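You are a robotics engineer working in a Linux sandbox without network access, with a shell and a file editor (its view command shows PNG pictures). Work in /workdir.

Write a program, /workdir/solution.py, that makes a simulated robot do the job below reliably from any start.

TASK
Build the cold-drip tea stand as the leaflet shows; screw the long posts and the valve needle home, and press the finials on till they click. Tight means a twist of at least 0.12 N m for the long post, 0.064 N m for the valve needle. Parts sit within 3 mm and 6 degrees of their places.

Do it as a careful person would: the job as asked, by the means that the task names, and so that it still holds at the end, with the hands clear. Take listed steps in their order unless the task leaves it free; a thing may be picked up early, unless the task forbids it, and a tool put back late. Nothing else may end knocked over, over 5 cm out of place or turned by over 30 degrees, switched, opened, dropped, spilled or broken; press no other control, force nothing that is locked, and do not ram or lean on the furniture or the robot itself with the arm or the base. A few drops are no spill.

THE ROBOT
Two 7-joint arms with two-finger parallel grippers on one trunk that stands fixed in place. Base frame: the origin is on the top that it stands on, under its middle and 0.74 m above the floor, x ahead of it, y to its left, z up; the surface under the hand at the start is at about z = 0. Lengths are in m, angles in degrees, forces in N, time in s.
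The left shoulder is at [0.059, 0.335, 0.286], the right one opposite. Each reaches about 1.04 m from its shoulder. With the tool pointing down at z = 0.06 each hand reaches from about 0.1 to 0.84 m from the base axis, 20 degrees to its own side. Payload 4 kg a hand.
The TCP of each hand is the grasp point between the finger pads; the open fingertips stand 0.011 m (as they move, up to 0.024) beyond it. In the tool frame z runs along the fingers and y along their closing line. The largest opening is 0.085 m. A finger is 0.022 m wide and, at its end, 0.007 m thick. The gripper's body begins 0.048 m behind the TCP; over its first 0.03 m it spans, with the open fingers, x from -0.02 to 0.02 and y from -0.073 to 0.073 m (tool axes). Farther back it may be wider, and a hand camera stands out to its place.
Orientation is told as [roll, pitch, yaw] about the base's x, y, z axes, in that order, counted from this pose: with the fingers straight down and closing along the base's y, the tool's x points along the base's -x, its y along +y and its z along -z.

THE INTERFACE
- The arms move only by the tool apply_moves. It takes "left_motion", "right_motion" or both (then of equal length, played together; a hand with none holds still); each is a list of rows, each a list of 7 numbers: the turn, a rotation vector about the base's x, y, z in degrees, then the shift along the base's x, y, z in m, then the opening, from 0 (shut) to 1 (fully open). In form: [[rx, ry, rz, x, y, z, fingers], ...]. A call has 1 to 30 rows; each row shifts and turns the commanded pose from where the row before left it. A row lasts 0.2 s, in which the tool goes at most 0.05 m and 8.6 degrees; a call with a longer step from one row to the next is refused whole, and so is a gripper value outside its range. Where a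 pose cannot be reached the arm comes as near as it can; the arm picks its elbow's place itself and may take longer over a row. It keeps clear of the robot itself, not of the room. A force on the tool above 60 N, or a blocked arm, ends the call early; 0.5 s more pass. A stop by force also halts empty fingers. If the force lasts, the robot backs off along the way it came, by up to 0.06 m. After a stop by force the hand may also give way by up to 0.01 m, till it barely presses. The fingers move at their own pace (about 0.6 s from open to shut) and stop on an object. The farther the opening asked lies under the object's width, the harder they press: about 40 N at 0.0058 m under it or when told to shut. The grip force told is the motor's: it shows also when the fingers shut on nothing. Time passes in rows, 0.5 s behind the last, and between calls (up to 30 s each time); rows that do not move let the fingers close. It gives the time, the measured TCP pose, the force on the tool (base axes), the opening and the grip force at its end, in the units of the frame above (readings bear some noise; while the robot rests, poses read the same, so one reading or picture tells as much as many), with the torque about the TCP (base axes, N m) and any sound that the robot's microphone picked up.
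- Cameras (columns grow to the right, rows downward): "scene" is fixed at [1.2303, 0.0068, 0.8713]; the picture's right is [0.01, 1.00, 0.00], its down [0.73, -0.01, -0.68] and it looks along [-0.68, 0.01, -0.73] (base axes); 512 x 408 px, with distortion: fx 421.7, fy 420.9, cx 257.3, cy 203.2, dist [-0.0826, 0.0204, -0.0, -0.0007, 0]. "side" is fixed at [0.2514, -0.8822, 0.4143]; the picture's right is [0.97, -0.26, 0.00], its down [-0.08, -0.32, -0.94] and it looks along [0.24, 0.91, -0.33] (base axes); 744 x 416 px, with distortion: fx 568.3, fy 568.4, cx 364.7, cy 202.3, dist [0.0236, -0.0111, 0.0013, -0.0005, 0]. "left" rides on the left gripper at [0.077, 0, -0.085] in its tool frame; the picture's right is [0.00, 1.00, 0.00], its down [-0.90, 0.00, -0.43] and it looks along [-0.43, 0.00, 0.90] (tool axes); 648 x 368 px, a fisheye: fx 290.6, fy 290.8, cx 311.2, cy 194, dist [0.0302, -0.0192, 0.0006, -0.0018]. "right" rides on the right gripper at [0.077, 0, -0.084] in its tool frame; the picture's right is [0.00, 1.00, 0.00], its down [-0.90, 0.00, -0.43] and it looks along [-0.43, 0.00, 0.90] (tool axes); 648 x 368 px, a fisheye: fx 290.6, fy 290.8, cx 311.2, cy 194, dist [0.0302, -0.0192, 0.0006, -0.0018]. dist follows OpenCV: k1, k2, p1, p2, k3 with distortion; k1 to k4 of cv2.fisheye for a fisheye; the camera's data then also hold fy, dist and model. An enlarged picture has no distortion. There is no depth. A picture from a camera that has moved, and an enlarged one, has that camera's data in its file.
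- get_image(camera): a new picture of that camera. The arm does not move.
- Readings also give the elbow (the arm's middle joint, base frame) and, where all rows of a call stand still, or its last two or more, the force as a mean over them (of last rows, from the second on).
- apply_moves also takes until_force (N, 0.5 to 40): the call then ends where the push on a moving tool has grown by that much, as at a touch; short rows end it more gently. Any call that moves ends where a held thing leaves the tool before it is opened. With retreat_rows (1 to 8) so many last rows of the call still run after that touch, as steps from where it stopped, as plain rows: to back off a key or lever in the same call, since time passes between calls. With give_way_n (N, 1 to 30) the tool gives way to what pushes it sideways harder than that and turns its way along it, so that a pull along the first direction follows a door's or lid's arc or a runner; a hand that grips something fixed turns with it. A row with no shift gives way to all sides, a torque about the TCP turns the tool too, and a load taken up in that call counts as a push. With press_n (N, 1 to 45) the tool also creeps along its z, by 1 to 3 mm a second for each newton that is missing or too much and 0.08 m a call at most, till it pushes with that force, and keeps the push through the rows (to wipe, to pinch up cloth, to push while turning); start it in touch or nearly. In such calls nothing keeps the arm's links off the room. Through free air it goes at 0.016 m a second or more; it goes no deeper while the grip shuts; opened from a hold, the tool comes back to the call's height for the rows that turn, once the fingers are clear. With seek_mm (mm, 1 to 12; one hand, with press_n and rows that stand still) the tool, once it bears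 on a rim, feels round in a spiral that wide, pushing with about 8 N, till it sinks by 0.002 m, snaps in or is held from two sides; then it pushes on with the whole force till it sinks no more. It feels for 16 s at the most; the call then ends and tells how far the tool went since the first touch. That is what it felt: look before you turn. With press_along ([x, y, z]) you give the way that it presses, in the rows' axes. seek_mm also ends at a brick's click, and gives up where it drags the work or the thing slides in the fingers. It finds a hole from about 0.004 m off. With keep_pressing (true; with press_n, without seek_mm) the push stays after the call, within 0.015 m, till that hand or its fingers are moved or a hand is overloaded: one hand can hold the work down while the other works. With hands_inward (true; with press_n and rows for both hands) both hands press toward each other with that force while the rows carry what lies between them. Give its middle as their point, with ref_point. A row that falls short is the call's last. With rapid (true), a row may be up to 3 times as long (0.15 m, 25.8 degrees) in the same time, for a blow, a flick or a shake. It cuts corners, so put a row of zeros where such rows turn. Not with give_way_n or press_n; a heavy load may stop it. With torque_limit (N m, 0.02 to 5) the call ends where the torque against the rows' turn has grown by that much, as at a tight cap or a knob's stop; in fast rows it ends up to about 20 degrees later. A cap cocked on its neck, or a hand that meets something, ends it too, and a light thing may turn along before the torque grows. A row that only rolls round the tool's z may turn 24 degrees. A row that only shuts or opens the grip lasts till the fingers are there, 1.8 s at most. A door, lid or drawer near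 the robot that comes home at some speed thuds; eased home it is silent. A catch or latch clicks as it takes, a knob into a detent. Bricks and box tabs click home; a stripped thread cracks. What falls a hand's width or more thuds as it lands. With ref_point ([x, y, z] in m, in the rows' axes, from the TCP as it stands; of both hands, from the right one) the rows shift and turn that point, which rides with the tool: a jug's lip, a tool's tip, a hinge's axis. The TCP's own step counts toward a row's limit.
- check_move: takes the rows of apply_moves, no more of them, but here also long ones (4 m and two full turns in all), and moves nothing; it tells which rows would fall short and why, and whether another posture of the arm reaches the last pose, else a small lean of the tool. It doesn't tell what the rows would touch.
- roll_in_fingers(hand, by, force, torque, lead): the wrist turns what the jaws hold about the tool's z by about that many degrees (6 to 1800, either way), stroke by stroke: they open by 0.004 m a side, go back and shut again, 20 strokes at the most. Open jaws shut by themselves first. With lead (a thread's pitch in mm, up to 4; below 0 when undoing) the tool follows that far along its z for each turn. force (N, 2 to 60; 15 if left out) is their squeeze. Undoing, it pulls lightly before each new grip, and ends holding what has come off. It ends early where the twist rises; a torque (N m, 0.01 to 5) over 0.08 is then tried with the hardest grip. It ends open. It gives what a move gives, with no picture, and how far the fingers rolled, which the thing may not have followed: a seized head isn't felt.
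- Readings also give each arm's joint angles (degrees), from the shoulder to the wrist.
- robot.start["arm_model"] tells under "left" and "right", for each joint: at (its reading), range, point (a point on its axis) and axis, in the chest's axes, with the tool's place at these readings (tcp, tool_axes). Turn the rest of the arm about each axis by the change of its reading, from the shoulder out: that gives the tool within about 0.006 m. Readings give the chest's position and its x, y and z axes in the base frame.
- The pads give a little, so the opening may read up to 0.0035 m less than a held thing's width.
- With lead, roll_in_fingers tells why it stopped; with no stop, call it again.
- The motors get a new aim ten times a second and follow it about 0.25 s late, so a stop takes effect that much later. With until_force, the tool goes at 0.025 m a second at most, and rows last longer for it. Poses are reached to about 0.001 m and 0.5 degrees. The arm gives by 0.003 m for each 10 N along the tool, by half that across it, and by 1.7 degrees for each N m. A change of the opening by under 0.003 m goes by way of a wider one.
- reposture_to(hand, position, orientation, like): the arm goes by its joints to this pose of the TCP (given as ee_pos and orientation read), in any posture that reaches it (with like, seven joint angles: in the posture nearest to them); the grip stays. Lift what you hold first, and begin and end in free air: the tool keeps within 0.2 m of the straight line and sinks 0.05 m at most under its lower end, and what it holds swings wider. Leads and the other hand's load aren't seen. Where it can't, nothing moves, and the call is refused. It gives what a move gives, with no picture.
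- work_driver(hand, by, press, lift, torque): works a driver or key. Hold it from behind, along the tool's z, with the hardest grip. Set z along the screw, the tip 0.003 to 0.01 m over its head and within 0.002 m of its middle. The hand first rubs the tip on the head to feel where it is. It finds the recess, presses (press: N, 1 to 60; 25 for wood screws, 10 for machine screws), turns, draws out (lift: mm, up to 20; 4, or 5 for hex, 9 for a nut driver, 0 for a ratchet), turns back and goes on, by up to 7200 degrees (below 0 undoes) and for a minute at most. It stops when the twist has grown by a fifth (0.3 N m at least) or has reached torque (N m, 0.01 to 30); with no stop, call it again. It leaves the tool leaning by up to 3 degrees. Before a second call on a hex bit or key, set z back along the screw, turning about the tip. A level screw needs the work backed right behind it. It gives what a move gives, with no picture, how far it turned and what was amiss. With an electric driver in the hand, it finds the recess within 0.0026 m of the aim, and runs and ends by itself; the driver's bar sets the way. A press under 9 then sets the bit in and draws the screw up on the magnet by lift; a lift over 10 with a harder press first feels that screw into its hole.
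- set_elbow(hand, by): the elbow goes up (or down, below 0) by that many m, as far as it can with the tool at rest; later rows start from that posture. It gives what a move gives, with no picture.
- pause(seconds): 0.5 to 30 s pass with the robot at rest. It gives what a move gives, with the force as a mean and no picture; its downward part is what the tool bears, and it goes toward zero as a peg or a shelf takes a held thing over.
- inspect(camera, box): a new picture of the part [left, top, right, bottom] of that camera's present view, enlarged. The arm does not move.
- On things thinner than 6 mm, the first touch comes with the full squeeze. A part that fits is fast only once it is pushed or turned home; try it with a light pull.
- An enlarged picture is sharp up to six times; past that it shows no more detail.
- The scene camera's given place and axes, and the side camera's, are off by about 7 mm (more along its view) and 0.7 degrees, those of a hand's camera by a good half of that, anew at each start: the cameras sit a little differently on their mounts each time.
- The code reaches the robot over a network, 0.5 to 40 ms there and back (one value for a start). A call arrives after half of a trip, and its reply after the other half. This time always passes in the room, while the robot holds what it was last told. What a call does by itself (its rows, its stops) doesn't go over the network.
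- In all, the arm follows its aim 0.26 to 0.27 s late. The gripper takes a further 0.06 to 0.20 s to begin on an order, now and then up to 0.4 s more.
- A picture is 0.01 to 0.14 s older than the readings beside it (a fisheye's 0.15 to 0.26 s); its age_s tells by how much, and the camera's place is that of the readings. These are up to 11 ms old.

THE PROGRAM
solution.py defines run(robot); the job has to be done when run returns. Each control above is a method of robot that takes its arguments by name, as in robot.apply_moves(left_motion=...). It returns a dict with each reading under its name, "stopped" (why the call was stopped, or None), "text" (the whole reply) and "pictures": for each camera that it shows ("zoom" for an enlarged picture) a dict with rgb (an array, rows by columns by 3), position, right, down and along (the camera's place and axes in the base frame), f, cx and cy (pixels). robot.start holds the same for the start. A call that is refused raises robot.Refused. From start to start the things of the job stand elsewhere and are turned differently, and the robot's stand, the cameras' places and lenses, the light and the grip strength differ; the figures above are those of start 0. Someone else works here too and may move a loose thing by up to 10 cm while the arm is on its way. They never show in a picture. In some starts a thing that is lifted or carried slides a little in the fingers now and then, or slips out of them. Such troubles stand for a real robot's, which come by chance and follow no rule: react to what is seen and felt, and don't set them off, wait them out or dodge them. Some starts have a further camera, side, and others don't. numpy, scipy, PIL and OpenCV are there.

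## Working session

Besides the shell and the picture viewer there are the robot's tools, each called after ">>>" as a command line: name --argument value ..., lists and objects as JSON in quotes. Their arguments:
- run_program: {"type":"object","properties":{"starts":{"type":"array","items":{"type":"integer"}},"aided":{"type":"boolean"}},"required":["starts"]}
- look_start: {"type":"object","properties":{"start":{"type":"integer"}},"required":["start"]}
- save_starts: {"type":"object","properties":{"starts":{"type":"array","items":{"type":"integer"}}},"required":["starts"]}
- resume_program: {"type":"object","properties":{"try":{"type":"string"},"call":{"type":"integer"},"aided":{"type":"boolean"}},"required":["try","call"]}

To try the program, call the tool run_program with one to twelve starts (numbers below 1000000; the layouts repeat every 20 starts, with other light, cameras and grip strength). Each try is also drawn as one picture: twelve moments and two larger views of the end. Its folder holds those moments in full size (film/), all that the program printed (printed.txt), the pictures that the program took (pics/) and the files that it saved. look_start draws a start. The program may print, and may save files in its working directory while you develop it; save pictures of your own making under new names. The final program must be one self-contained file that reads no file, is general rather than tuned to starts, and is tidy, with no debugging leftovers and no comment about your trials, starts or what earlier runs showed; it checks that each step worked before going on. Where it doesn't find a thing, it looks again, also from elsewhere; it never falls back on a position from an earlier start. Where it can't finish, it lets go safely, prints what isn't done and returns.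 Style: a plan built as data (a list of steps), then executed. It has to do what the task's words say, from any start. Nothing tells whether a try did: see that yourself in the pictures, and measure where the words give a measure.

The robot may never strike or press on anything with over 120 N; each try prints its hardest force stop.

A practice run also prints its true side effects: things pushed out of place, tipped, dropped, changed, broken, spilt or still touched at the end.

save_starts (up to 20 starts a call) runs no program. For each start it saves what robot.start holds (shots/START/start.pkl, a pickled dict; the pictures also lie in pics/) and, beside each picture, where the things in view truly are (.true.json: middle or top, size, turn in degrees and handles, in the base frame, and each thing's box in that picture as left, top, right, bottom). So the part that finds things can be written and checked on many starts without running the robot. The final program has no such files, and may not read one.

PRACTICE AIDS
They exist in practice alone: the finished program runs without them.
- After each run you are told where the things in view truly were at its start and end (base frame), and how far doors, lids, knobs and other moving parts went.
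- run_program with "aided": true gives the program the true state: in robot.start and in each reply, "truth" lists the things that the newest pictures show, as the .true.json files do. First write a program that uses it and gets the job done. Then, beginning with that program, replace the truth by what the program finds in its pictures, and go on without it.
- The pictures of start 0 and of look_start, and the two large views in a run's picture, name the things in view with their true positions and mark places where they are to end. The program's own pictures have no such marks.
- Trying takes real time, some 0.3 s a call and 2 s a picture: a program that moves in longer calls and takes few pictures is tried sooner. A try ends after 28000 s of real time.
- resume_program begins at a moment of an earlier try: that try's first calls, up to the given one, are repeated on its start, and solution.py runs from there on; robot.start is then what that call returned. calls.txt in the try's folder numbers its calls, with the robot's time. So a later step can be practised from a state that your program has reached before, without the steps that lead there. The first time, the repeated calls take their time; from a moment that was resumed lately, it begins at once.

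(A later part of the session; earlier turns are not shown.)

```bash
cd /workdir && cat src/m0_head.py src/m1_shapes.py src/m2_parts.py src/m2b_hand.py
```

```text
"""Builds the cold-drip tea stand with two arms, guided by the hand cameras and by touch."""
import heapq
import itertools
from dataclasses import dataclass, field
from functools import cache, cached_property

import cv2
import numpy as np
from scipy.optimize import minimize
from scipy.spatial import ConvexHull
from scipy.spatial.transform import Rotation

MM = 0.001
UP = np.array([0.0, 0.0, 1.0])
HANDS = ("left", "right")


class Trouble(Exception):
    """Something went wrong that another attempt may mend."""


# ---------------------------------------------------------------- poses

def pose(rotation=None, position=(0, 0, 0)):
    """A 4 x 4 pose."""
    out = np.eye(4)
    if rotation is not None:
        out[:3, :3] = rotation
    out[:3, 3] = position
    return out


def shift(x=0.0, y=0.0, z=0.0):
    return pose(None, (x, y, z))


def turn(axis, degrees):
    """A turn about an axis, given as 'x', 'y', 'z' or as a vector."""
    axis = np.eye(3)["xyz".index(axis)] if isinstance(axis, str) else unit(axis)
    return pose(cv2.Rodrigues(axis * np.radians(degrees))[0])


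def inverse(p):
    return pose(p[:3, :3].T, -p[:3, :3].T @ p[:3, 3])


def apply(p, points):
    return np.asarray(points) @ p[:3, :3].T + p[:3, 3]


def unit(v):
    v = np.asarray(v, float)
    return v / (np.linalg.norm(v, axis=-1, keepdims=True) + 1e-12)


def moved(p, offset):
    """The pose shifted along the base's axes."""
    return pose(p[:3, :3], p[:3, 3] + offset)


def nudged(p, step):
    """The pose shifted by step[:3] and turned in place by step[3:] (base axes, radians)."""
    return pose(cv2.Rodrigues(np.array(step[3:], float))[0] @ p[:3, :3], p[:3, 3] + step[:3])


def turn_between(a, b):
    """The rotation vector (base axes, degrees) that takes the axes of a to those of b."""
    return Rotation.from_matrix(b[:3, :3] @ a[:3, :3].T).as_rotvec(degrees=True)


def angle(a, b):
    return float(np.degrees(np.arccos(np.clip(unit(a) @ unit(b), -1, 1))))


def distance(a, b):
    return float(np.linalg.norm(a[:3, 3] - b[:3, 3]))


def heading(p):
    """Where the pose's x axis points, in degrees about the vertical."""
    return float(np.degrees(np.arctan2(p[1, 0], p[0, 0])))


def standing(position, yaw=0.0):
    return moved(turn("z", yaw), position)


def glide(start, goal, step=0.04):
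    """Poses along the straight way from start to goal, one for each row."""
    spin = turn_between(start, goal)
    count = int(max(distance(start, goal) / step, np.linalg.norm(spin) / 8)) + 1
    return [nudged(start, np.r_[goal[:3, 3] - start[:3, 3], np.radians(spin)] * (k + 1) / count) for k in range(count)]


# ---------------------------------------------------------------- shapes

class Solid:
    """A profile of (radius, height) in mm, swept round an axis or, with core, round a rectangle.

    look names the colours that it shows; a solid with no look is a hole in the solids before it.
    """

    CELL = 0.25 * MM
    BORDER = 4 * MM

    def __init__(self, profile, look, at=(0, 0), core=(0, 0)):
        self.profile = np.array(profile, float) * MM
        self.at = np.array([*at, 0.0]) * MM
        self.core = np.array(core, float) * MM
        self.look, self.hole, self.glass = look, not look, "glass" in look
        self.origin = np.array([0.0, self.profile[:, 1].min() - self.BORDER])
        extent = self.profile.max(0) + self.BORDER - self.origin
        mask = np.zeros(np.ceil(extent[::-1] / self.CELL).astype(int), np.uint8)
        cv2.fillPoly(mask, [np.round((self.profile - self.origin) / self.CELL).astype(np.int32)], 1)
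        self.field = self.CELL * (cv2.distanceTransform(1 - mask, cv2.DIST_L2, 5)
                                  - cv2.distanceTransform(mask, cv2.DIST_L2, 5))

    def gap(self, points):
        """The signed distance of points from the surface."""
        p = points - self.at
        r = np.hypot(np.maximum(np.abs(p[..., 0]) - self.core[0], 0),
                     np.maximum(np.abs(p[..., 1]) - self.core[1], 0)) / self.CELL
        z = (p[..., 2] - self.origin[1]) / self.CELL
        col = np.minimum(r, self.field.shape[1] - 1)
        row = np.clip(z, 0, self.field.shape[0] - 1)
        near = self.field[(row + 0.5).astype(int), (col + 0.5).astype(int)]
        return near + self.CELL * np.hypot(r - col, z - row)

    def outline(self, radius):
        """Points on the swept-round line, with their outward directions."""
        if not self.core.any():
            count = int(np.clip(radius / MM * 2.5, 12, 64))
            a = np.arange(count) * 2 * np.pi / count
            return np.zeros((count, 3)), np.stack([np.cos(a), np.sin(a), 0 * a], 1)
        centres, outs = [], []
        for axis, side in itertools.product((0, 1), (-1, 1)):
            span = self.core[1 - axis] - 2 * MM
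            for along in np.linspace(-span, span, int(span / MM / 2.5) + 2):
                centres.append(np.insert([along, 0.0], axis, side * self.core[axis]))
                outs.append(np.eye(3)[axis] * side)
        return np.array(centres), np.array(outs)

    def edges(self):
        """Rows of point, direction and the normals of the two faces that meet there."""
        ends = np.roll(self.profile, -1, 0)
        normals = unit(ends - self.profile)[:, ::-1] * [1, -1]
        rows = []

        def lift(out, v):
            return out * v[0] + UP * v[1]

        for k, (corner, end) in enumerate(zip(self.profile, ends)):
            before, after = normals[k - 1], normals[k]
            if self.hole:
                if not corner[0]:
                    continue
                before, after = (np.array([0, 1.0 if corner[1] > MM else -1.0]), np.array([-1.0, 0]))
            if corner[0] > 0:
                centre, out = self.outline(corner[0])
                rows.append([centre + lift(out, corner), np.cross(UP, out),
                             lift(out, before), lift(out, after)])
            if self.hole or self.core.any() or min(corner[0], end[0]) == 0 or after[0] < 0.2:
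                continue
            a = np.arange(48) * np.pi / 24
            out, left, right = (np.stack([np.cos(a + d), np.sin(a + d), 0 * a], 1)
                                for d in (0, -np.pi / 48, np.pi / 48))
            count = int(np.ceil(np.linalg.norm(end - corner) / (2.5 * MM)))
            for s in (np.arange(count) + 0.5) / count:
                rows.append([lift(out, corner + s * (end - corner)), lift(out, unit(end - corner)),
                             lift(left, after), lift(right, after)])
        rows = np.concatenate([np.stack(row, 1) for row in rows])
        rows[:, 0] += self.at
        return rows


class Shape:
    """A part made of solids; its origin is the middle of its foot and its z points up."""

    def __init__(self, *solids):
        self.solids = solids
        self.take_edges([solid.edges() for solid in solids])

    def take_edges(self, rows):
        self.edges = np.concatenate(rows)
        self.point, self.tangent, self.normal_a, self.normal_b = self.edges.swapaxes(0, 1)
        self.crease = np.sum(self.normal_a * self.normal_b, 1) < 0.5
        self.height = self.point[:, 2].max()
        self.radius = np.hypot(*self.point[:, :2].T).max()
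        self.middle = UP * self.height / 2
        self.reach = np.linalg.norm(self.point - self.middle, axis=1).max()

    @cached_property
    def hull(self):
        """A few points over the part's outside."""
        return thinned(self.point, 6 * MM)

    @cached_property
    def swatches(self):
        """Points spread inside the part, by the look that they have."""
        draw = np.random.default_rng(0)
        found = {}
        for solid in self.solids:
            if not solid.hole:
                half = solid.core + solid.profile[:, 0].max()
                low, high = np.r_[-half, solid.profile[:, 1].min()], np.r_[half, solid.profile[:, 1].max()]
                points = solid.at + draw.uniform(low, high, (4000, 3))
                inside = points[np.maximum(solid.gap(points), self.gap(points)) < -1.2 * MM]
                count = 6 if found else 36
                found.setdefault(solid.look, []).extend(spread_out(inside, count))
        return {look: np.array(points) for look, points in found.items()}

    def gap(self, points, opaque=False):
        """The signed distance of points (in the part's frame) from the part."""
        out = np.full(points.shape[:-1], np.inf)
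        for solid in self.solids:
            if solid.hole:
                out = np.maximum(out, -solid.gap(points))
            elif not (opaque and solid.glass):
                out = np.minimum(out, solid.gap(points))
        return out

    def blocks(self, points, eye):
        """Which of the points (in the part's frame) the part hides from the eye."""
        ray = unit(eye - points)
        to_middle = self.middle - points
        along = np.sum(ray * to_middle, 1)
        half = np.sqrt(np.maximum(self.reach ** 2 - np.sum(to_middle ** 2, 1) + along ** 2, 0))
        depth = np.maximum(along - half, 0.8 * MM)
        hidden = np.zeros(len(points), bool)
        live = np.flatnonzero(depth < along + half)
        for _ in range(40):
            if not len(live):
                break
            gap = self.gap(points[live] + ray[live] * depth[live, None], opaque=True)
            hidden[live] = gap < -0.6 * MM
            depth[live] += np.maximum(gap, MM)
            live = live[~hidden[live] & (depth[live] < (along + half)[live])]
        return hidden

    def visible_edges(self, eye):
        """The indices of the edge points that show from the eye (in the part's frame)."""
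        ray = eye - self.point
        front_a = np.sum(ray * self.normal_a, 1) > 0
        front_b = np.sum(ray * self.normal_b, 1) > 0
        index = np.flatnonzero((front_a != front_b) | (front_a & self.crease))
        return index[~self.blocks(self.point[index], eye)]


class Assembly(Shape):
    """Shapes that are joined at fixed poses."""

    def __init__(self, members):
        self.members = [(shape, inverse(place)) for shape, place in members]
        self.take_edges([shape.edges @ place[:3, :3].T + np.outer([1, 0, 0, 0], place[:3, 3])
                         for shape, place in members])

    def gap(self, points, opaque=False):
        return np.min([shape.gap(apply(back, points), opaque) for shape, back in self.members], 0)


def thinned(points, spacing):
    """One of the points for each cube of that size."""
    return points[np.unique(np.round(points / spacing), axis=0, return_index=True)[1]]


def spread_out(points, count):
    """So many of the points, chosen far from one another."""
    chosen, gaps = [], np.linalg.norm(points - points[0], axis=1)
    for _ in range(count):
        chosen.append(points[gaps.argmax()])
        gaps = np.minimum(gaps, np.linalg.norm(points - chosen[-1], axis=1))
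    return np.array(chosen)


def rod(radius, low, high, bevel=0.0):
    """The profile of a cylinder whose upper rim may be bevelled."""
    rim = [(radius, high - bevel), (radius - bevel, high)] if bevel else [(radius, high)]
    return [(0, low), (radius, low), *rim, (0, high)]


def tube(inner, outer, low, high):
    return [(inner, low), (outer, low), (outer, high), (inner, high)]


WOOD, BRASS, HOLE = ("wood", "glossy wood"), ("brass",), ()
POST_X = 75

SHAPES = {
    "plinth": Shape(Solid([(0, 0), (2, 1.5), (2, 14.8), (0.8, 16), (0, 16)], WOOD, core=(98, 53)),
                    Solid(tube(31, 34, 16, 19), BRASS),
                    *(Solid(rod(3, 16, 27, 0.8), BRASS, at=(x, 0)) for x in (POST_X, -POST_X))),
    "shelf": Shape(Solid(rod(1, 0, 10), WOOD, core=(94, 28)), Solid(rod(23, 0, 10), HOLE),
                   *(Solid(rod(4.6, 0, 10), HOLE, at=(x, 0)) for x in (POST_X, -POST_X))),
    "long post": Shape(Solid(rod(11, 0, 100), (*WOOD, "shaded wood", "dark wood")),
                       Solid(rod(4, 100, 120, 1), BRASS)),
    "short post": Shape(Solid(rod(11, 0, 70), ("dark wood", "shaded wood")), Solid(rod(4, 70, 87, 1), BRASS)),
    "coaster": Shape(Solid(rod(29, 0, 12), ("wood",))),
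    "beaker": Shape(Solid([(0, 0), (27, 0), (27, 64), (24, 64), (24, 5), (0, 5)], ("white",))),
    "dripper": Shape(Solid([(0, 0), (21.7, 0), (21.7, 24), (27, 24), (27, 50), (23, 50), (18, 4), (0, 4)],
                           ("green",))),
    "strainer": Shape(Solid([(0, 0), (15.5, 0), (17.5, 2), (17.5, 36.5), (26, 36.5), (26, 44.7), (15.5, 44.7),
                             (15.5, 35.5), (0, 35.5)], ("white", "steel", "black", "leaves")),
                      Solid(rod(15.5, 31, 35.5), ("leaves",))),
    "spreader": Shape(Solid([(0, 0), (13.7, 0), (13.7, 6), (22, 6), (22, 9), (7, 9), (7, 23), (0, 23)], ("red",))),
    "finial": Shape(Solid([(0, 0), (11, 0), (11, 13), (9, 17), (5, 20), (0, 20)], BRASS)),
    "tank": Shape(Solid([(0, 0), (21, 0), (21, 9), (28, 9), (28, 75), (25, 75), (25, 12), (0, 12)], ("glass",)),
                  Solid(rod(11.7, 12, 26), BRASS)),
    "lid": Shape(Solid([(11, 0), (24, 0), (24, 6), (28, 6), (28, 15.5), (27, 16.5), (11, 16.5)],
                       ("black", "steel"))),
    "needle": Shape(Solid(rod(9, 70, 90, 2), ("orange",)), Solid(rod(3, 0, 70), BRASS)),
    "leaflet": Shape(Solid(rod(1, -8, 1), ("paper",), core=(212, 153))),
    "table": Shape(Solid(rod(2, -200, 0), ("table",), core=(1200, 1200))),
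    "pillar": Shape(Solid(rod(60, 0, 340), ("white",))),
    "mast": Shape(Solid(rod(60, 0, 700), ("steel",))),
    "joint": Shape(Solid([(0, -50), (35, -35), (50, 0), (35, 35), (0, 50)], ("white",))),
    "peg": Shape(Solid(rod(4, 0, 12), ("steel",))),
    "holder": Shape(Solid(rod(10, 0, 42), WOOD)),
}

# For each part, in mm: its width where it is gripped, the heights between which it has that width,
# and the height that the fingers must stay above as it is seated.
GRIPS = {
    "plinth": (68, 16, 19, 16.3),
    "shelf": (58, 0, 10, -3),
    "long post": (22, 0, 100, 30),
    "short post": (22, 0, 70, 20),
    "coaster": (58, 0, 12, 4),
    "beaker": (54, 0, 64, 10),
    "dripper": (54, 24, 50, 27),
    "strainer": (52, 36.5, 44.7, 37.5),
    "spreader": (14, 9, 23, 10.5),
    "finial": (22, 0, 13, 1.5),
    "tank": (56, 9, 75, 20),
    "lid": (56, 6, 16, 7.5),
    "needle": (18, 70, 88, 69),
}


@dataclass(eq=False)
class Thing:
    """A shape at a pose; the hand keeps a margin away from it, and score tells how surely it was seen."""
    name: str
    pose: np.ndarray
    shape: Shape = None
    margin: float = 2.5 * MM
    score: float = 1.0
    studied: bool = False

    def __post_init__(self):
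        self.shape = self.shape or SHAPES[self.name]

    @property
    def middle(self):
        return apply(self.pose, self.shape.middle)

    @property
    def tilt(self):
        return angle(self.pose[:3, 2], UP)
# ---------------------------------------------------------------- the hand

DOWN = pose(np.diag([-1.0, 1.0, -1.0]))
WIDEST = 0.085
PAD_HALF_WIDTH = 0.011
PALM = 0.043


def fingertip(width):
    """How far the fingertips stand beyond the TCP at this opening."""
    return np.sqrt(0.05715 ** 2 - (width / 2 - 0.005) ** 2) - 0.0321


def finger_ends(width):
    """The corners of the fingers' ends in the tool's frame."""
    return np.array([(x, side * (width / 2 + y), fingertip(width)) for x in (-PAD_HALF_WIDTH, PAD_HALF_WIDTH)
                     for y in (0, 7 * MM) for side in (-1, 1)])


def hand_blocks(width):
    """Convex blocks (corner lists, tool frame) that make up the hand: two fingers first, then the rest."""
    y, tip, shut = width / 2 / MM, fingertip(width) / MM, 1 - width / WIDEST

    def prism(low, high, outline, side=1):
        return np.array([(x, side * b, c) for x in (low, high) for b, c in outline]) * MM

    def box(low, high, half, top, bottom):
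        return prism(low, high, [(-half, top), (half, top), (half, bottom), (-half, bottom)])

    finger = [(y, tip), (y + 7, tip), (y + 14, tip - 30), (y, tip - 38)]
    knuckle = [(y, tip - 38), (y + 14, tip - 30), (y + 32, tip - 47), (y + 32, tip - 56), (y + 2, tip - 50)]
    link = [(y + 2, tip - 46), (y + 32, tip - 52), (70 - 7 * shut, -90 + 24 * shut), (30, -92), (8, -76)]
    wrist = [(39 * np.cos(a), 39 * np.sin(a), z) for a in np.arange(12) * np.pi / 6 for z in (-85, -200)]
    return [*(prism(-half, half, outline, side) for half, outline in ((11, finger), (14, knuckle), (19.5, link))
              for side in (-1, 1)),
            box(-22, 22, 20, -50, -90), box(-37, 37, 38, -70, -100), np.array(wrist) * MM,
            box(35, 90, 22, -83, -125), box(35, 82, 46, -122, -158), box(-59, -30, 16, -68, -112)]


@cache
def hand_cloud(millimetres):
    """Balls (x, y, z, radius) over the hand's surface at this opening."""
    balls = []
    for k, block in enumerate(hand_blocks(millimetres * MM)):
        spacing, radius = (4 * MM, 0.0) if k < 2 else (9 * MM, 2 * MM) if k < 7 else (16 * MM, 5 * MM)
        shares = np.array([(i, j, 16 - i - j) for i in range(17) for j in range(17 - i)]) / 16
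        faces = (shares @ block[ConvexHull(block).simplices]).reshape(-1, 3)
        points = thinned(np.concatenate([block, faces]), spacing)
        balls.append(np.c_[points, np.full(len(points), radius)])
    return np.concatenate(balls)


def tool_cloud(width, shape=None, held=None):
    """Balls over the hand and over a part that it holds at the pose held (in the tool's frame)."""
    hand = hand_cloud(round(width / MM))
    if shape is None:
        return hand
    points = apply(held, shape.hull)
    return np.concatenate([hand, np.c_[points, np.zeros(len(points))]])
```

```bash
cd /workdir && cat src/m3_vision.py src/m4_find.py
```

```text
# ---------------------------------------------------------------- pictures

# Mean and spread of log(red / green), log(blue / green) and log brightness, all relative to the mat.
COLOURS = {
    "mat": ((0.0, 0.0, -0.1), (0.02, 0.035, 0.3)),
    "table": ((0.19, -0.32, 0.2), (0.02, 0.03, 0.25)),
    "floor": ((0.24, -0.55, -0.4), (0.03, 0.06, 0.25)),
    "white": ((0.13, -0.18, 0.15), (0.025, 0.04, 0.3)),
    "paper": ((0.17, -0.225, 0.33), (0.015, 0.02, 0.2)),
    "black": ((0.13, -0.15, -1.0), (0.03, 0.04, 0.45)),
    "steel": ((0.08, -0.14, -0.55), (0.06, 0.1, 0.25)),
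    "glass": ((0.05, -0.14, -0.05), (0.03, 0.05, 0.2)),
    "wood": ((0.36, -0.52, 0.15), (0.04, 0.07, 0.25)),
    "glossy wood": ((0.26, -0.31, 0.42), (0.04, 0.08, 0.15)),
    "shaded wood": ((0.35, -0.37, -0.4), (0.07, 0.13, 0.2)),
    "dark wood": ((0.3, -0.22, -0.9), (0.08, 0.1, 0.3)),
    "brass": ((0.36, -1.05, -0.45), (0.07, 0.22, 0.45)),
    "green": ((-0.33, -0.53, -0.7), (0.12, 0.1, 0.45)),
    "leaves": ((-0.06, -0.5, -0.5), (0.07, 0.1, 0.3)),
    "red": ((1.05, -0.24, -0.3), (0.28, 0.07, 0.4)),
    "orange": ((0.75, -0.95, 0.0), (0.15, 0.22, 0.3)),
}


def log_colour(rgb):
    log = np.log(rgb + 8.0)
    return np.stack([log[..., 0] - log[..., 1], log[..., 2] - log[..., 1], log.mean(-1)], -1)


def mat_colour(views):
    """The colour of the mat, which is the large blue area in the views."""
    seen = np.concatenate([log_colour(v.image[::4, ::4])[v.clear[::4, ::4] > 0] for v in views])
    seen = seen[seen[:, 2] > np.median(seen[:, 2]) - 0.5]
    blueness = seen[:, 1] - seen[:, 0]
    return np.median(seen[blueness > np.percentile(blueness, 96) - 0.08], 0)


@dataclass
class Camera:
    """What is learnt about a hand's camera: how it sits on its mount, and how it sees the mat."""
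    mount: np.ndarray = field(default_factory=lambda: np.eye(4))
    mat_colour: np.ndarray = None


def camera_pose(picture):
    axes = np.stack([picture[k] for k in ("right", "down", "along")], 1)
    return pose(Rotation.from_matrix(axes).as_matrix(), picture["position"])


class View:
    """An enlarged picture from a hand's camera, taken with the tool at this pose and opening."""

    def __init__(self, picture, camera, tool, width):
        self.camera, self.tool = camera, tool
        self.focal, self.centre = picture["f"], np.array([picture["cx"], picture["cy"]])
        self.given = camera_pose(picture)
        self.image = cv2.GaussianBlur(picture["rgb"].astype(np.float32), (0, 0), 0.8)
        self.size = np.array(self.image.shape[1::-1])
        self.width = width
        self.mask_hand()

    @property
    def pose(self):
        return self.given @ self.camera.mount

    @property
    def eye(self):
        return self.pose[:3, 3]

    def mask_hand(self):
        """Marks the pixels that show the room, rather than the picture's border or the hand."""
        self.clear = np.zeros(self.image.shape[:2], np.uint8)
        self.clear[3:-3, 3:-3] = 1
        for block in hand_blocks(self.width)[:7]:
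            hull = cv2.convexHull(np.round(self.project(apply(self.tool, block))).astype(np.int32))
            cv2.fillConvexPoly(self.clear, hull, 0)
            cv2.polylines(self.clear, [hull], True, 0, int(self.focal / 50))

    def project(self, points, camera=None):
        """Where points of the base frame lie in the picture."""
        p = apply(inverse(self.pose if camera is None else camera), points)
        return p[..., :2] / np.maximum(p[..., 2:], 0.01) * self.focal + self.centre

    def read(self, image, uv):
        """The image's values at the pixels nearest to uv."""
        at = np.clip(uv + 0.5, 0, self.size - 1).astype(int)
        return image[at[..., 1], at[..., 0]]

    @cached_property
    def colours(self):
        """For each of the COLOURS, how likely each pixel shows it (0 to 255)."""
        seen = log_colour(cv2.pyrDown(self.image)) - self.camera.mat_colour.astype(np.float32)
        odds = {name: np.exp(-0.5 * np.sum(((seen - np.float32(mean)) / np.float32(spread)) ** 2, -1))
                / np.sqrt(np.prod(spread), dtype=np.float32) for name, (mean, spread) in COLOURS.items()}
        total = sum(odds.values()) + 0.2
        return {name: cv2.pyrUp((255 * value / total).astype(np.uint8), dstsize=tuple(self.size))
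                for name, value in odds.items()}

    def likeness(self, colours):
        return sum(self.colours[name].astype(np.float32) for name in colours) / 255

    def shows(self, uv):
        return self.read(self.clear, uv) > 0

    def sample(self, uv):
        uv = uv.astype(np.float32)
        return cv2.remap(self.image, uv[..., 0], uv[..., 1], cv2.INTER_LINEAR, borderMode=cv2.BORDER_REPLICATE)


@dataclass
class Matches:
    """Edge points of a shape (in its own frame) and the picture's edges found for them."""
    view: View
    index: np.ndarray
    point: np.ndarray
    target: np.ndarray
    across: np.ndarray
    strength: np.ndarray
    metres: np.ndarray

    def errors(self, place, camera=None):
        uv = self.view.project(apply(place, self.point), camera)
        return np.sum((uv - self.target) * self.across, 1) * self.metres


def edge_points(view, shape, place, screens=()):
    """The shape's edge points that the view shows: index, pixel, direction across, metres a pixel."""
    index = shape.visible_edges(apply(inverse(place), view.eye))
    points = apply(place, shape.point[index])
    uv = view.project(points)
    along = view.project(points + shape.tangent[index] @ place[:3, :3].T * 1e-4) - uv
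    metres = (points - view.eye) @ view.pose[:3, 2] / view.focal
    keep = view.shows(uv) & (metres > 0) & (np.linalg.norm(along, axis=1) * metres > 0.25e-4)
    for other, other_place in screens:
        back = inverse(other_place)
        keep[keep] = ~other.blocks(apply(back, points[keep]), apply(back, view.eye))
    return index[keep], uv[keep], unit(along[keep])[:, ::-1] * [1, -1], metres[keep]


def match_edges(view, shape, place, spread, screens=()):
    """Looks across each edge of the shape, about spread metres far, for an edge in the picture."""
    index, uv, across, metres = edge_points(view, shape, place, screens)
    if not len(index):
        return Matches(view, index, shape.point[index], uv, across, metres, metres)
    sigma = max(spread / np.median(metres), 1.0)
    step = max(0.5, sigma / 12)
    offsets = np.arange(-int(2.5 * sigma / step) - 3, int(2.5 * sigma / step) + 4) * step
    line = uv[:, None] + across[:, None] * offsets[:, None]
    aside = (across[:, ::-1] * [1, -1])[:, None] * 1.5
    colours = sum(view.sample(line + k * aside) for k in (-1, 0, 1)) / 3
    slope = np.linalg.norm(colours[:, 2:] - colours[:, :-2], axis=2) / (2 * step)
    slope /= 40 + colours[:, 1:-1].mean(2)
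    peak = (slope[:, 1:-1] > slope[:, :-2]) & (slope[:, 1:-1] >= slope[:, 2:])
    merit = peak * np.minimum(slope[:, 1:-1], 0.15) * np.exp(-0.5 * (offsets[2:-2] / sigma) ** 2)
    best, row = merit.argmax(1) + 1, np.arange(len(index))
    a, b, c = slope[row, best - 1], slope[row, best], slope[row, best + 1]
    offset = offsets[best + 1] + step * np.clip(0.5 * (a - c) / (a - 2 * b + c - 1e-9), -0.5, 0.5)
    strength = np.clip((b - 0.01) / 0.04, 0, 1) * (merit.max(1) > 0)
    return Matches(view, index, shape.point[index], uv + across * offset[:, None], across, strength, metres)


def best_shift(shape, views, place, axes, reach, screens=(), steps=8):
    """The pose shifted along two axes, by up to reach, to where the pictures have most of the shape's edges."""
    span = np.linspace(-reach, reach, 2 * steps + 1)
    shifts = (span[:, None, None] * axes[0] + span[:, None] * axes[1]).reshape(-1, 3)
    merit = np.zeros(len(shifts))
    for view in views:
        index, _, across, metres = (a[::2] for a in edge_points(view, shape, place, screens))
        if len(index):
            uv = view.project(apply(place, shape.point[index])[:, None] + shifts)
            half = max(0.6 * reach / steps / np.median(metres), 1.0) * across[:, None]
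            a, b = view.sample(uv + half), view.sample(uv - half)
            contrast = np.linalg.norm(a - b, axis=2) / (40 + (a + b).mean(2) / 2)
            merit += np.mean(np.minimum(contrast, 0.3) * view.shows(uv), 0)
    return moved(place, shifts[np.argmax(merit * (1 - 0.05 * np.linalg.norm(shifts, axis=1) / reach))])


def robust_step(errors, strength, count, spread, prior=None):
    """One Gauss-Newton step; errors(step) and prior(step) give residuals, the latter in sigmas."""
    probes = np.eye(count) * 1e-5
    now = errors(np.zeros(count))
    slopes = np.stack([errors(p) - now for p in probes], 1) / 1e-5
    weight = strength / (1 + (now / (0.6 * spread)) ** 2) ** 2 / (2 * spread) ** 2
    normal, pull = slopes.T @ (slopes * weight[:, None]), slopes.T @ (weight * now)
    if prior:
        off = prior(np.zeros(count))
        bend = np.stack([prior(p) - off for p in probes], 1) / 1e-5
        normal, pull = normal + bend.T @ bend, pull + bend.T @ off
    return -np.linalg.solve(normal + np.eye(count) * 1e2, pull)


def fit_pose(shape, views, start, sigma, frame=None, spreads=(3, 2, 1.5, 1, 0.6, 0.4), screens=(), slack=0.6 * MM):
    """Lays the shape on the pictures' edges; returns its pose and the share of its edges that were found.

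    sigma tells how far it may shift (mm) and turn (degrees) from start, along the axes of frame.
    """
    frame = pose(None, apply(start, shape.middle)) if frame is None else frame
    scale = np.maximum(sigma, 1e-3) * np.repeat([MM, np.pi / 180], 3)
    local, state = inverse(frame) @ start, np.zeros(6)

    def placed(step):
        return frame @ nudged(np.eye(4), state + step) @ local

    for spread in spreads:
        matches = [match_edges(view, shape, placed(0), spread * MM, screens) for view in views]
        strength = np.concatenate([m.strength for m in matches])
        if len(strength) < 8:
            return start, 0.0

        def errors(step):
            return np.concatenate([m.errors(placed(step)) for m in matches])

        for _ in range(2):
            state = state + robust_step(errors, strength, 6, spread * MM, lambda step: (state + step) / scale)
    limit = np.concatenate([np.maximum(slack, 0.9 * m.metres) for m in matches])
    return placed(0), float(np.mean(np.minimum(2 * strength, 1) * (np.abs(errors(0)) < limit)))


def calibrate(camera, views, place):
    """Finds the camera's seat on its mount from views of the plinth; returns the plinth's pose and the fit."""
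    scale = np.array([5 * MM] * 3 + [np.radians(0.5)] * 3)
    seat = np.zeros(6)

    def changed(step):
        return nudged(place, [step[6], step[7], 0, 0, 0, step[8]]), nudged(np.eye(4), seat + step[:6])

    for spread in (6, 5, 4, 3, 2, 1.5, 1, 0.7, 0.5, 0.4, 0.3):
        camera.mount = changed(np.zeros(9))[1]
        matches = [match_edges(view, SHAPES["plinth"], place, spread * MM) for view in views]
        strength = np.concatenate([m.strength for m in matches])

        def errors(step):
            plinth, mount = changed(step)
            return np.concatenate([m.errors(plinth, m.view.given @ mount) for m in matches])

        for _ in range(2):
            step = robust_step(errors, strength, 9, spread * MM, lambda step: (seat + step[:6]) / scale)
            place, seat = changed(step)[0], seat + step[:6]
    camera.mount = changed(np.zeros(9))[1]
    for view in views:
        view.mask_hand()
    return place, float(np.mean(np.minimum(2 * strength, 1) * (np.abs(errors(np.zeros(9))) < 0.6 * MM)))
# ---------------------------------------------------------------- finding things

MAT_TOP = 0.010
PILLARS = np.array([[0.06, 0.33], [0.06, -0.33], [0.0, 0.0]])
WORK_AREA = np.array([[0.0, -0.55], [1.02, 0.62]])


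def cells(low, high, step):
    """A grid of (x, y) points."""
    return np.stack(np.meshgrid(*(np.arange(a, b, step) for a, b in zip(low, high)), indexing="ij"), -1)


def at_height(xy, z):
    return np.concatenate([xy, np.broadcast_to(z, xy.shape[:-1])[..., None]], -1)


def agreement(views, maps, points):
    """The mean of the views' maps where they show the points."""
    total = weight = 0.0
    for view, values in zip(views, maps):
        uv = view.project(points)
        shown = view.shows(uv)
        total, weight = total + shown * view.read(values, uv), weight + shown
    return total / (weight + 0.1)


def colour_fit(shape, views, place):
    """How far the views show the shape's colours where it would be."""
    return np.concatenate([agreement(views, [view.likeness(look) for view in views], apply(place, points))
                           for look, points in shape.swatches.items()]).mean()


class Table:
    """The table's top and the blue mat on it."""

    STEP = 0.002

    def __init__(self, views):
        grid = cells(*WORK_AREA, self.STEP)
        blue = agreement(views, [v.likeness(["mat"]) for v in views], at_height(grid, MAT_TOP))
        points = grid[self.largest_patch(blue > 0.5)]
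        yaw = cv2.minAreaRect(np.float32(points))[2]
        low, high = np.percentile(points @ turn("z", yaw)[:2, :2], [0.3, 99.7], axis=0)
        self.mat = turn("z", yaw) @ shift(*(low + high) / 2)
        self.half = (high - low) / 2 * 1.006
        top = agreement(views, [v.likeness(["mat", "table", "paper"]) for v in views], at_height(grid, 0.0))
        self.outline = cv2.convexHull(np.float32(grid[self.largest_patch(top > 0.6)]))
        self.bare = np.max([agreement([v], [v.likeness(["mat"])], at_height(grid, MAT_TOP)) for v in views], 0) > 0.4
        self.bare &= blue > 0.2
        slab = Shape(Solid(rod(1, -20, MAT_TOP / MM), ("mat",), core=self.half / MM))
        self.things = [Thing("table", np.eye(4), margin=0.0), Thing("mat", self.mat, slab, margin=0.0)]

    @staticmethod
    def largest_patch(mask):
        solid = cv2.morphologyEx(np.uint8(mask), cv2.MORPH_OPEN, np.ones((7, 7), np.uint8))
        _, labels, stats, _ = cv2.connectedComponentsWithStats(cv2.dilate(solid, np.ones((15, 15), np.uint8)))
        return (labels == 1 + stats[1:, cv2.CC_STAT_AREA].argmax()) & (solid > 0)

    def inset(self, xy):
        """How far inside the mat's border the points lie."""
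        return np.min(self.half - np.abs((xy - self.mat[:2, 3]) @ self.mat[:2, :2]), -1)

    def height(self, xy):
        return MAT_TOP * (self.inset(xy) > 0)

    def is_bare(self, xy):
        """Which of the points are on the mat and were seen with nothing on them."""
        cell = np.clip(np.round((xy - WORK_AREA[0]) / self.STEP).astype(int), 0, np.array(self.bare.shape) - 1)
        return self.bare[cell[..., 0], cell[..., 1]]

    def outward(self, xy):
        """The way out over the mat's nearest border."""
        local = (xy - self.mat[:2, 3]) @ self.mat[:2, :2]
        side = np.argmin(self.half - np.abs(local))
        return self.mat[:3, side] * np.sign(local[side])

    def bears(self, xy):
        """Which of the points are places where a part could lie."""
        corners = self.outline[:, 0]
        inward = unit(np.roll(corners, -1, 0) - corners)[:, ::-1] * [-1, 1]
        on_top = np.all(xy @ inward.T - np.sum(corners * inward, 1) > -0.01, -1)
        return on_top & (np.linalg.norm(xy[..., None, :] - PILLARS, axis=-1).min(-1) > 0.06)


def find_leaflet(views):
    """The leaflet's leaning board, or None."""
    maps = [cv2.GaussianBlur(v.likeness(["paper"]) - v.likeness(["table", "mat", "floor"]), (0, 0), 3) for v in views]
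    half, line, ones = SHAPES["leaflet"].solids[0].core, np.linspace(-1, 1, 14), np.ones(14)
    border = np.concatenate([np.c_[line, ones], np.c_[line, -ones], np.c_[ones, line], np.c_[-ones, line]])
    lean = shift(z=0.002) @ turn("x", 60) @ shift(y=half[1])

    def contrast(feet, yaw, widths):
        """How much more like paper it is just inside the board's border than just outside."""
        rings = at_height(np.array([border * (half + side * w * MM) for w in widths for side in (-1, 1)]), 0.0)
        points = at_height(feet, 0.0)[:, None, None] + apply(turn("z", yaw) @ lean, rings)
        return agreement(views, maps, points).mean(2) @ np.resize([1, -1], len(rings)) / len(widths)

    spots, guesses = cells((0.05, -0.5), (0.9, 0.6), 0.015).reshape(-1, 2), []
    for yaw in range(0, 360, 5):
        behind = turn("z", yaw)[:2, 1]
        feet = spots[spots @ behind < 0.15]
        feet = feet[agreement(views, maps, at_height(feet + behind * 0.02, 0.035)) > 0]
        if len(feet):
            scores = contrast(feet, yaw, [18, 60])
            guesses.append((scores.max(), [*feet[scores.argmax()] * 100, yaw]))
    fits = [minimize(lambda s: -contrast(s[None, :2] / 100, s[2], [4, 12])[0], state, method="Nelder-Mead",
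                     options={"initial_simplex": np.vstack([state, state + np.eye(3)]), "xatol": 0.05})
            for _, state in sorted(guesses, key=lambda guess: -guess[0])[:6]]
    best = min(fits, key=lambda fit: fit.fun, default=None)
    if best is None or best.fun > -0.25:
        return None
    return Thing("leaflet", standing([*best.x[:2] / 100, 0], best.x[2]) @ lean, margin=6 * MM, score=-best.fun)


def lies(name):
    """The ways in which the part may lie: its axes, and how unusual that is."""
    if name in ("plinth", "shelf"):
        return [(turn("z", yaw), 0.0) for yaw in range(0, 180, 5)]
    if name == "coaster":
        return [(np.eye(4), 0.0)]
    odd = {"lid": (), "spreader": (30, 130), "strainer": (76,), "finial": (30, 90)}.get(name, (30, 60, 90))
    return [(np.eye(4), 0.0), (turn("x", 180), 0.05),
            *((turn("z", yaw) @ turn("y", tilt), 0.04 if tilt > 70 else 0.08)
              for tilt in odd for yaw in range(0, 360, 15))]


def settled(shape, place, floor):
    """The pose raised or lowered till the part's lowest point is at the height of floor."""
    return moved(place, UP * (floor - apply(place, shape.point)[:, 2].min()))


def tipped(shape, place, axis, degrees):
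    """The pose turned about the part's middle."""
    middle = apply(place, shape.middle)
    return shift(*middle) @ turn(axis, degrees) @ shift(*-middle) @ place


class Search:
    """Looks for parts in some views, over a region; what is found is not taken for another part again."""

    def __init__(self, views, table, low, high, step=0.004, screens=()):
        self.views, self.table, self.step, self.screens = views, table, step, list(screens)
        self.grid = cells(low, high, step)
        self.possible = table.bears(self.grid) * self.nearness(self.grid)
        self.claimed = [np.zeros(v.clear.shape, np.uint8) for v in views]
        self.taken = []
        self.layers = {}

    def nearness(self, xy):
        """Parts are less likely far from the mat."""
        return np.clip(1.4 + 4 * self.table.inset(xy), 0.4, 1)

    def claim(self, shape, place):
        """Leaves the pixels of a known thing out of further searches."""
        self.taken.append((shape, place))
        for view, mask in zip(self.views, self.claimed):
            for solid in shape.solids:
                if not solid.hole:
                    uv = view.project(apply(place, solid.edges()[:, 0]))
                    hull = cv2.convexHull(np.round(np.clip(uv, -5000, 5000)).astype(np.int32))
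                    cv2.fillConvexPoly(mask, hull, 1)
                    cv2.polylines(mask, [hull], True, 1, 3)

    def maps(self, look):
        return [v.likeness(look) * (1 - 0.7 * mask) for v, mask in zip(self.views, self.claimed)]

    def pixels(self, level):
        """For a layer of the grid, so many steps over the ground: each view's pixel and its share."""
        if level not in self.layers:
            points = at_height(self.grid, self.table.height(self.grid) + level * self.step)
            uvs = [view.project(points) for view in self.views]
            shown = np.array([view.shows(uv) for view, uv in zip(self.views, uvs)], np.float32)
            self.layers[level] = ([np.clip(uv + 0.5, 0, view.size - 1).astype(np.int16)
                                   for view, uv in zip(self.views, uvs)], np.float16(shown / (shown.sum(0) + 0.1)))
        return self.layers[level]

    def guesses(self, name, maps, count):
        """The poses in which the part's colours fit best."""
        shape, layers, found = SHAPES[name], {}, []
        pad = int(shape.reach / self.step) + 2
        rows, cols = self.grid.shape[:2]

        def layer(look, level):
            if (look, level) not in layers:
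                uvs, shares = self.pixels(level)
                layers[look, level] = np.pad(sum(cv2.remap(values, uv, None, cv2.INTER_NEAREST) * share
                                                 for values, uv, share in zip(maps[look], uvs, shares)), pad)
            return layers[look, level]

        for axes, unusual in lies(name):
            place = settled(shape, axes @ shift(*-shape.middle), 0.005 if name == "shelf" else 0.0)
            score, total = np.zeros((rows, cols), np.float32), 0
            for look, points in shape.swatches.items():
                for i, j, level in np.round(apply(place, points) / self.step).astype(int):
                    score += layer(look, level)[pad + i:pad + i + rows, pad + j:pad + j + cols]
                    total += 1
            score *= self.possible / total
            for _ in range(4):
                i, j = np.unravel_index(score.argmax(), score.shape)
                found.append((score[i, j] - unusual, self.grid[i, j], unusual, moved(place, [*self.grid[i, j], 0])))
                score[max(i - 6, 0):i + 7, max(j - 6, 0):j + 7] = 0
        found.sort(key=lambda guess: -guess[0])
        chosen = []
        for score, spot, unusual, place in found:
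            peers = [c for c in chosen if bool(c[1]) == bool(unusual)]
            twins = [c for c in peers if np.linalg.norm(c[0] - spot) < 0.025]
            alike = any(angle(c[2][:3, 2], place[:3, 2]) < 40 for c in twins)
            if score > max(0.12, 0.5 * found[0][0]) and len(peers) < (count if unusual else 3) and not alike:
                chosen.append((spot, unusual, place))
        return chosen

    def rests(self, name, spot, unusual, place):
        """The ways in which a guess may rest: its pose, the floor's height, whether it is level, how unusual."""
        shape, inset = SHAPES[name], self.table.inset(spot)
        level = abs(place[2, 2]) > 0.99 and name != "needle"
        floors = [MAT_TOP] if inset > shape.radius else [0.0] if inset < -shape.radius - 0.005 else [0.0, MAT_TOP]
        for floor in floors + ([2 * MAT_TOP] if name == "shelf" else []):
            yield place, floor, level, unusual
        if len(floors) == 2 and level:
            for tilt in (14, 27):
                yield tipped(shape, place, np.cross(UP, self.table.outward(spot)), tilt), 0.0, False, unusual + 0.05

    def refine(self, shape, place, floor, level, views, reach):
        """Fits the part to the edges in the views, as it rests on the floor."""
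        give = 0 if level else 8
        place = best_shift(shape, views, settled(shape, place, floor), np.eye(3), reach, self.screens)
        place, _ = fit_pose(shape, views, place, [3, 3, give / 6, give, give, 8],
                            spreads=(reach / MM / 4, 2, 1.5) if not level or shape.radius > 0.05 else (1.5,),
                            screens=self.screens)
        place = settled(shape, place, floor)
        fits = [fit_pose(shape, [view], place, [2, 2, give / 12, give / 3, give / 3, 2], spreads=(1.2, 0.8, 0.6),
                         screens=self.screens) for view in views]
        return fits[0][0], np.mean([quality for _, quality in fits])

    def find(self, name, count=6, reach=0.012):
        """The best pose for the part, and a score for it from 0 to 1."""
        shape = SHAPES[name]
        maps = {look: self.maps(look) for look in shape.swatches}
        best = (None, 0.0)
        for guess in self.guesses(name, maps, count):
            middle = apply(guess[2], shape.middle)
            views = sorted((v for v in self.views if np.mean(v.shows(v.project(apply(guess[2], shape.point)))) > 0.6),
                           key=lambda v: np.linalg.norm(v.eye - middle))[:3]
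            for place, floor, level, unusual in self.rests(name, *guess) if views else ():
                place, quality = self.refine(shape, place, floor, level, views, reach)
                colour = np.concatenate([agreement(self.views, maps[look], apply(place, points))
                                         for look, points in shape.swatches.items()]).mean()
                score = (np.sqrt(colour) * quality * (1 - unusual) * self.nearness(place[:2, 3])
                         * self.plausible(name, place, floor))
                if score > best[1]:
                    best = (place, score)
        return best

    def plausible(self, name, place, floor):
        """Less than 1 for a pose that is inside the mat or another thing, or that hangs in the air."""
        shape = SHAPES[name]
        inside, points = apply(place, np.concatenate(list(shape.swatches.values()))), apply(place, shape.point)
        clash = any(np.mean(other.gap(apply(inverse(at), inside)) < -MM) > 0.1 for other, at in self.taken)
        sunk = np.max(np.minimum(self.table.inset(points[:, :2]), MAT_TOP - points[:, 2])) > 0.005
        hangs = floor > 0 and self.table.inset(apply(place, shape.middle)[:2]) < -0.004
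        return 0.0 if clash else 0.7 if sunk or hangs else 1.0
```

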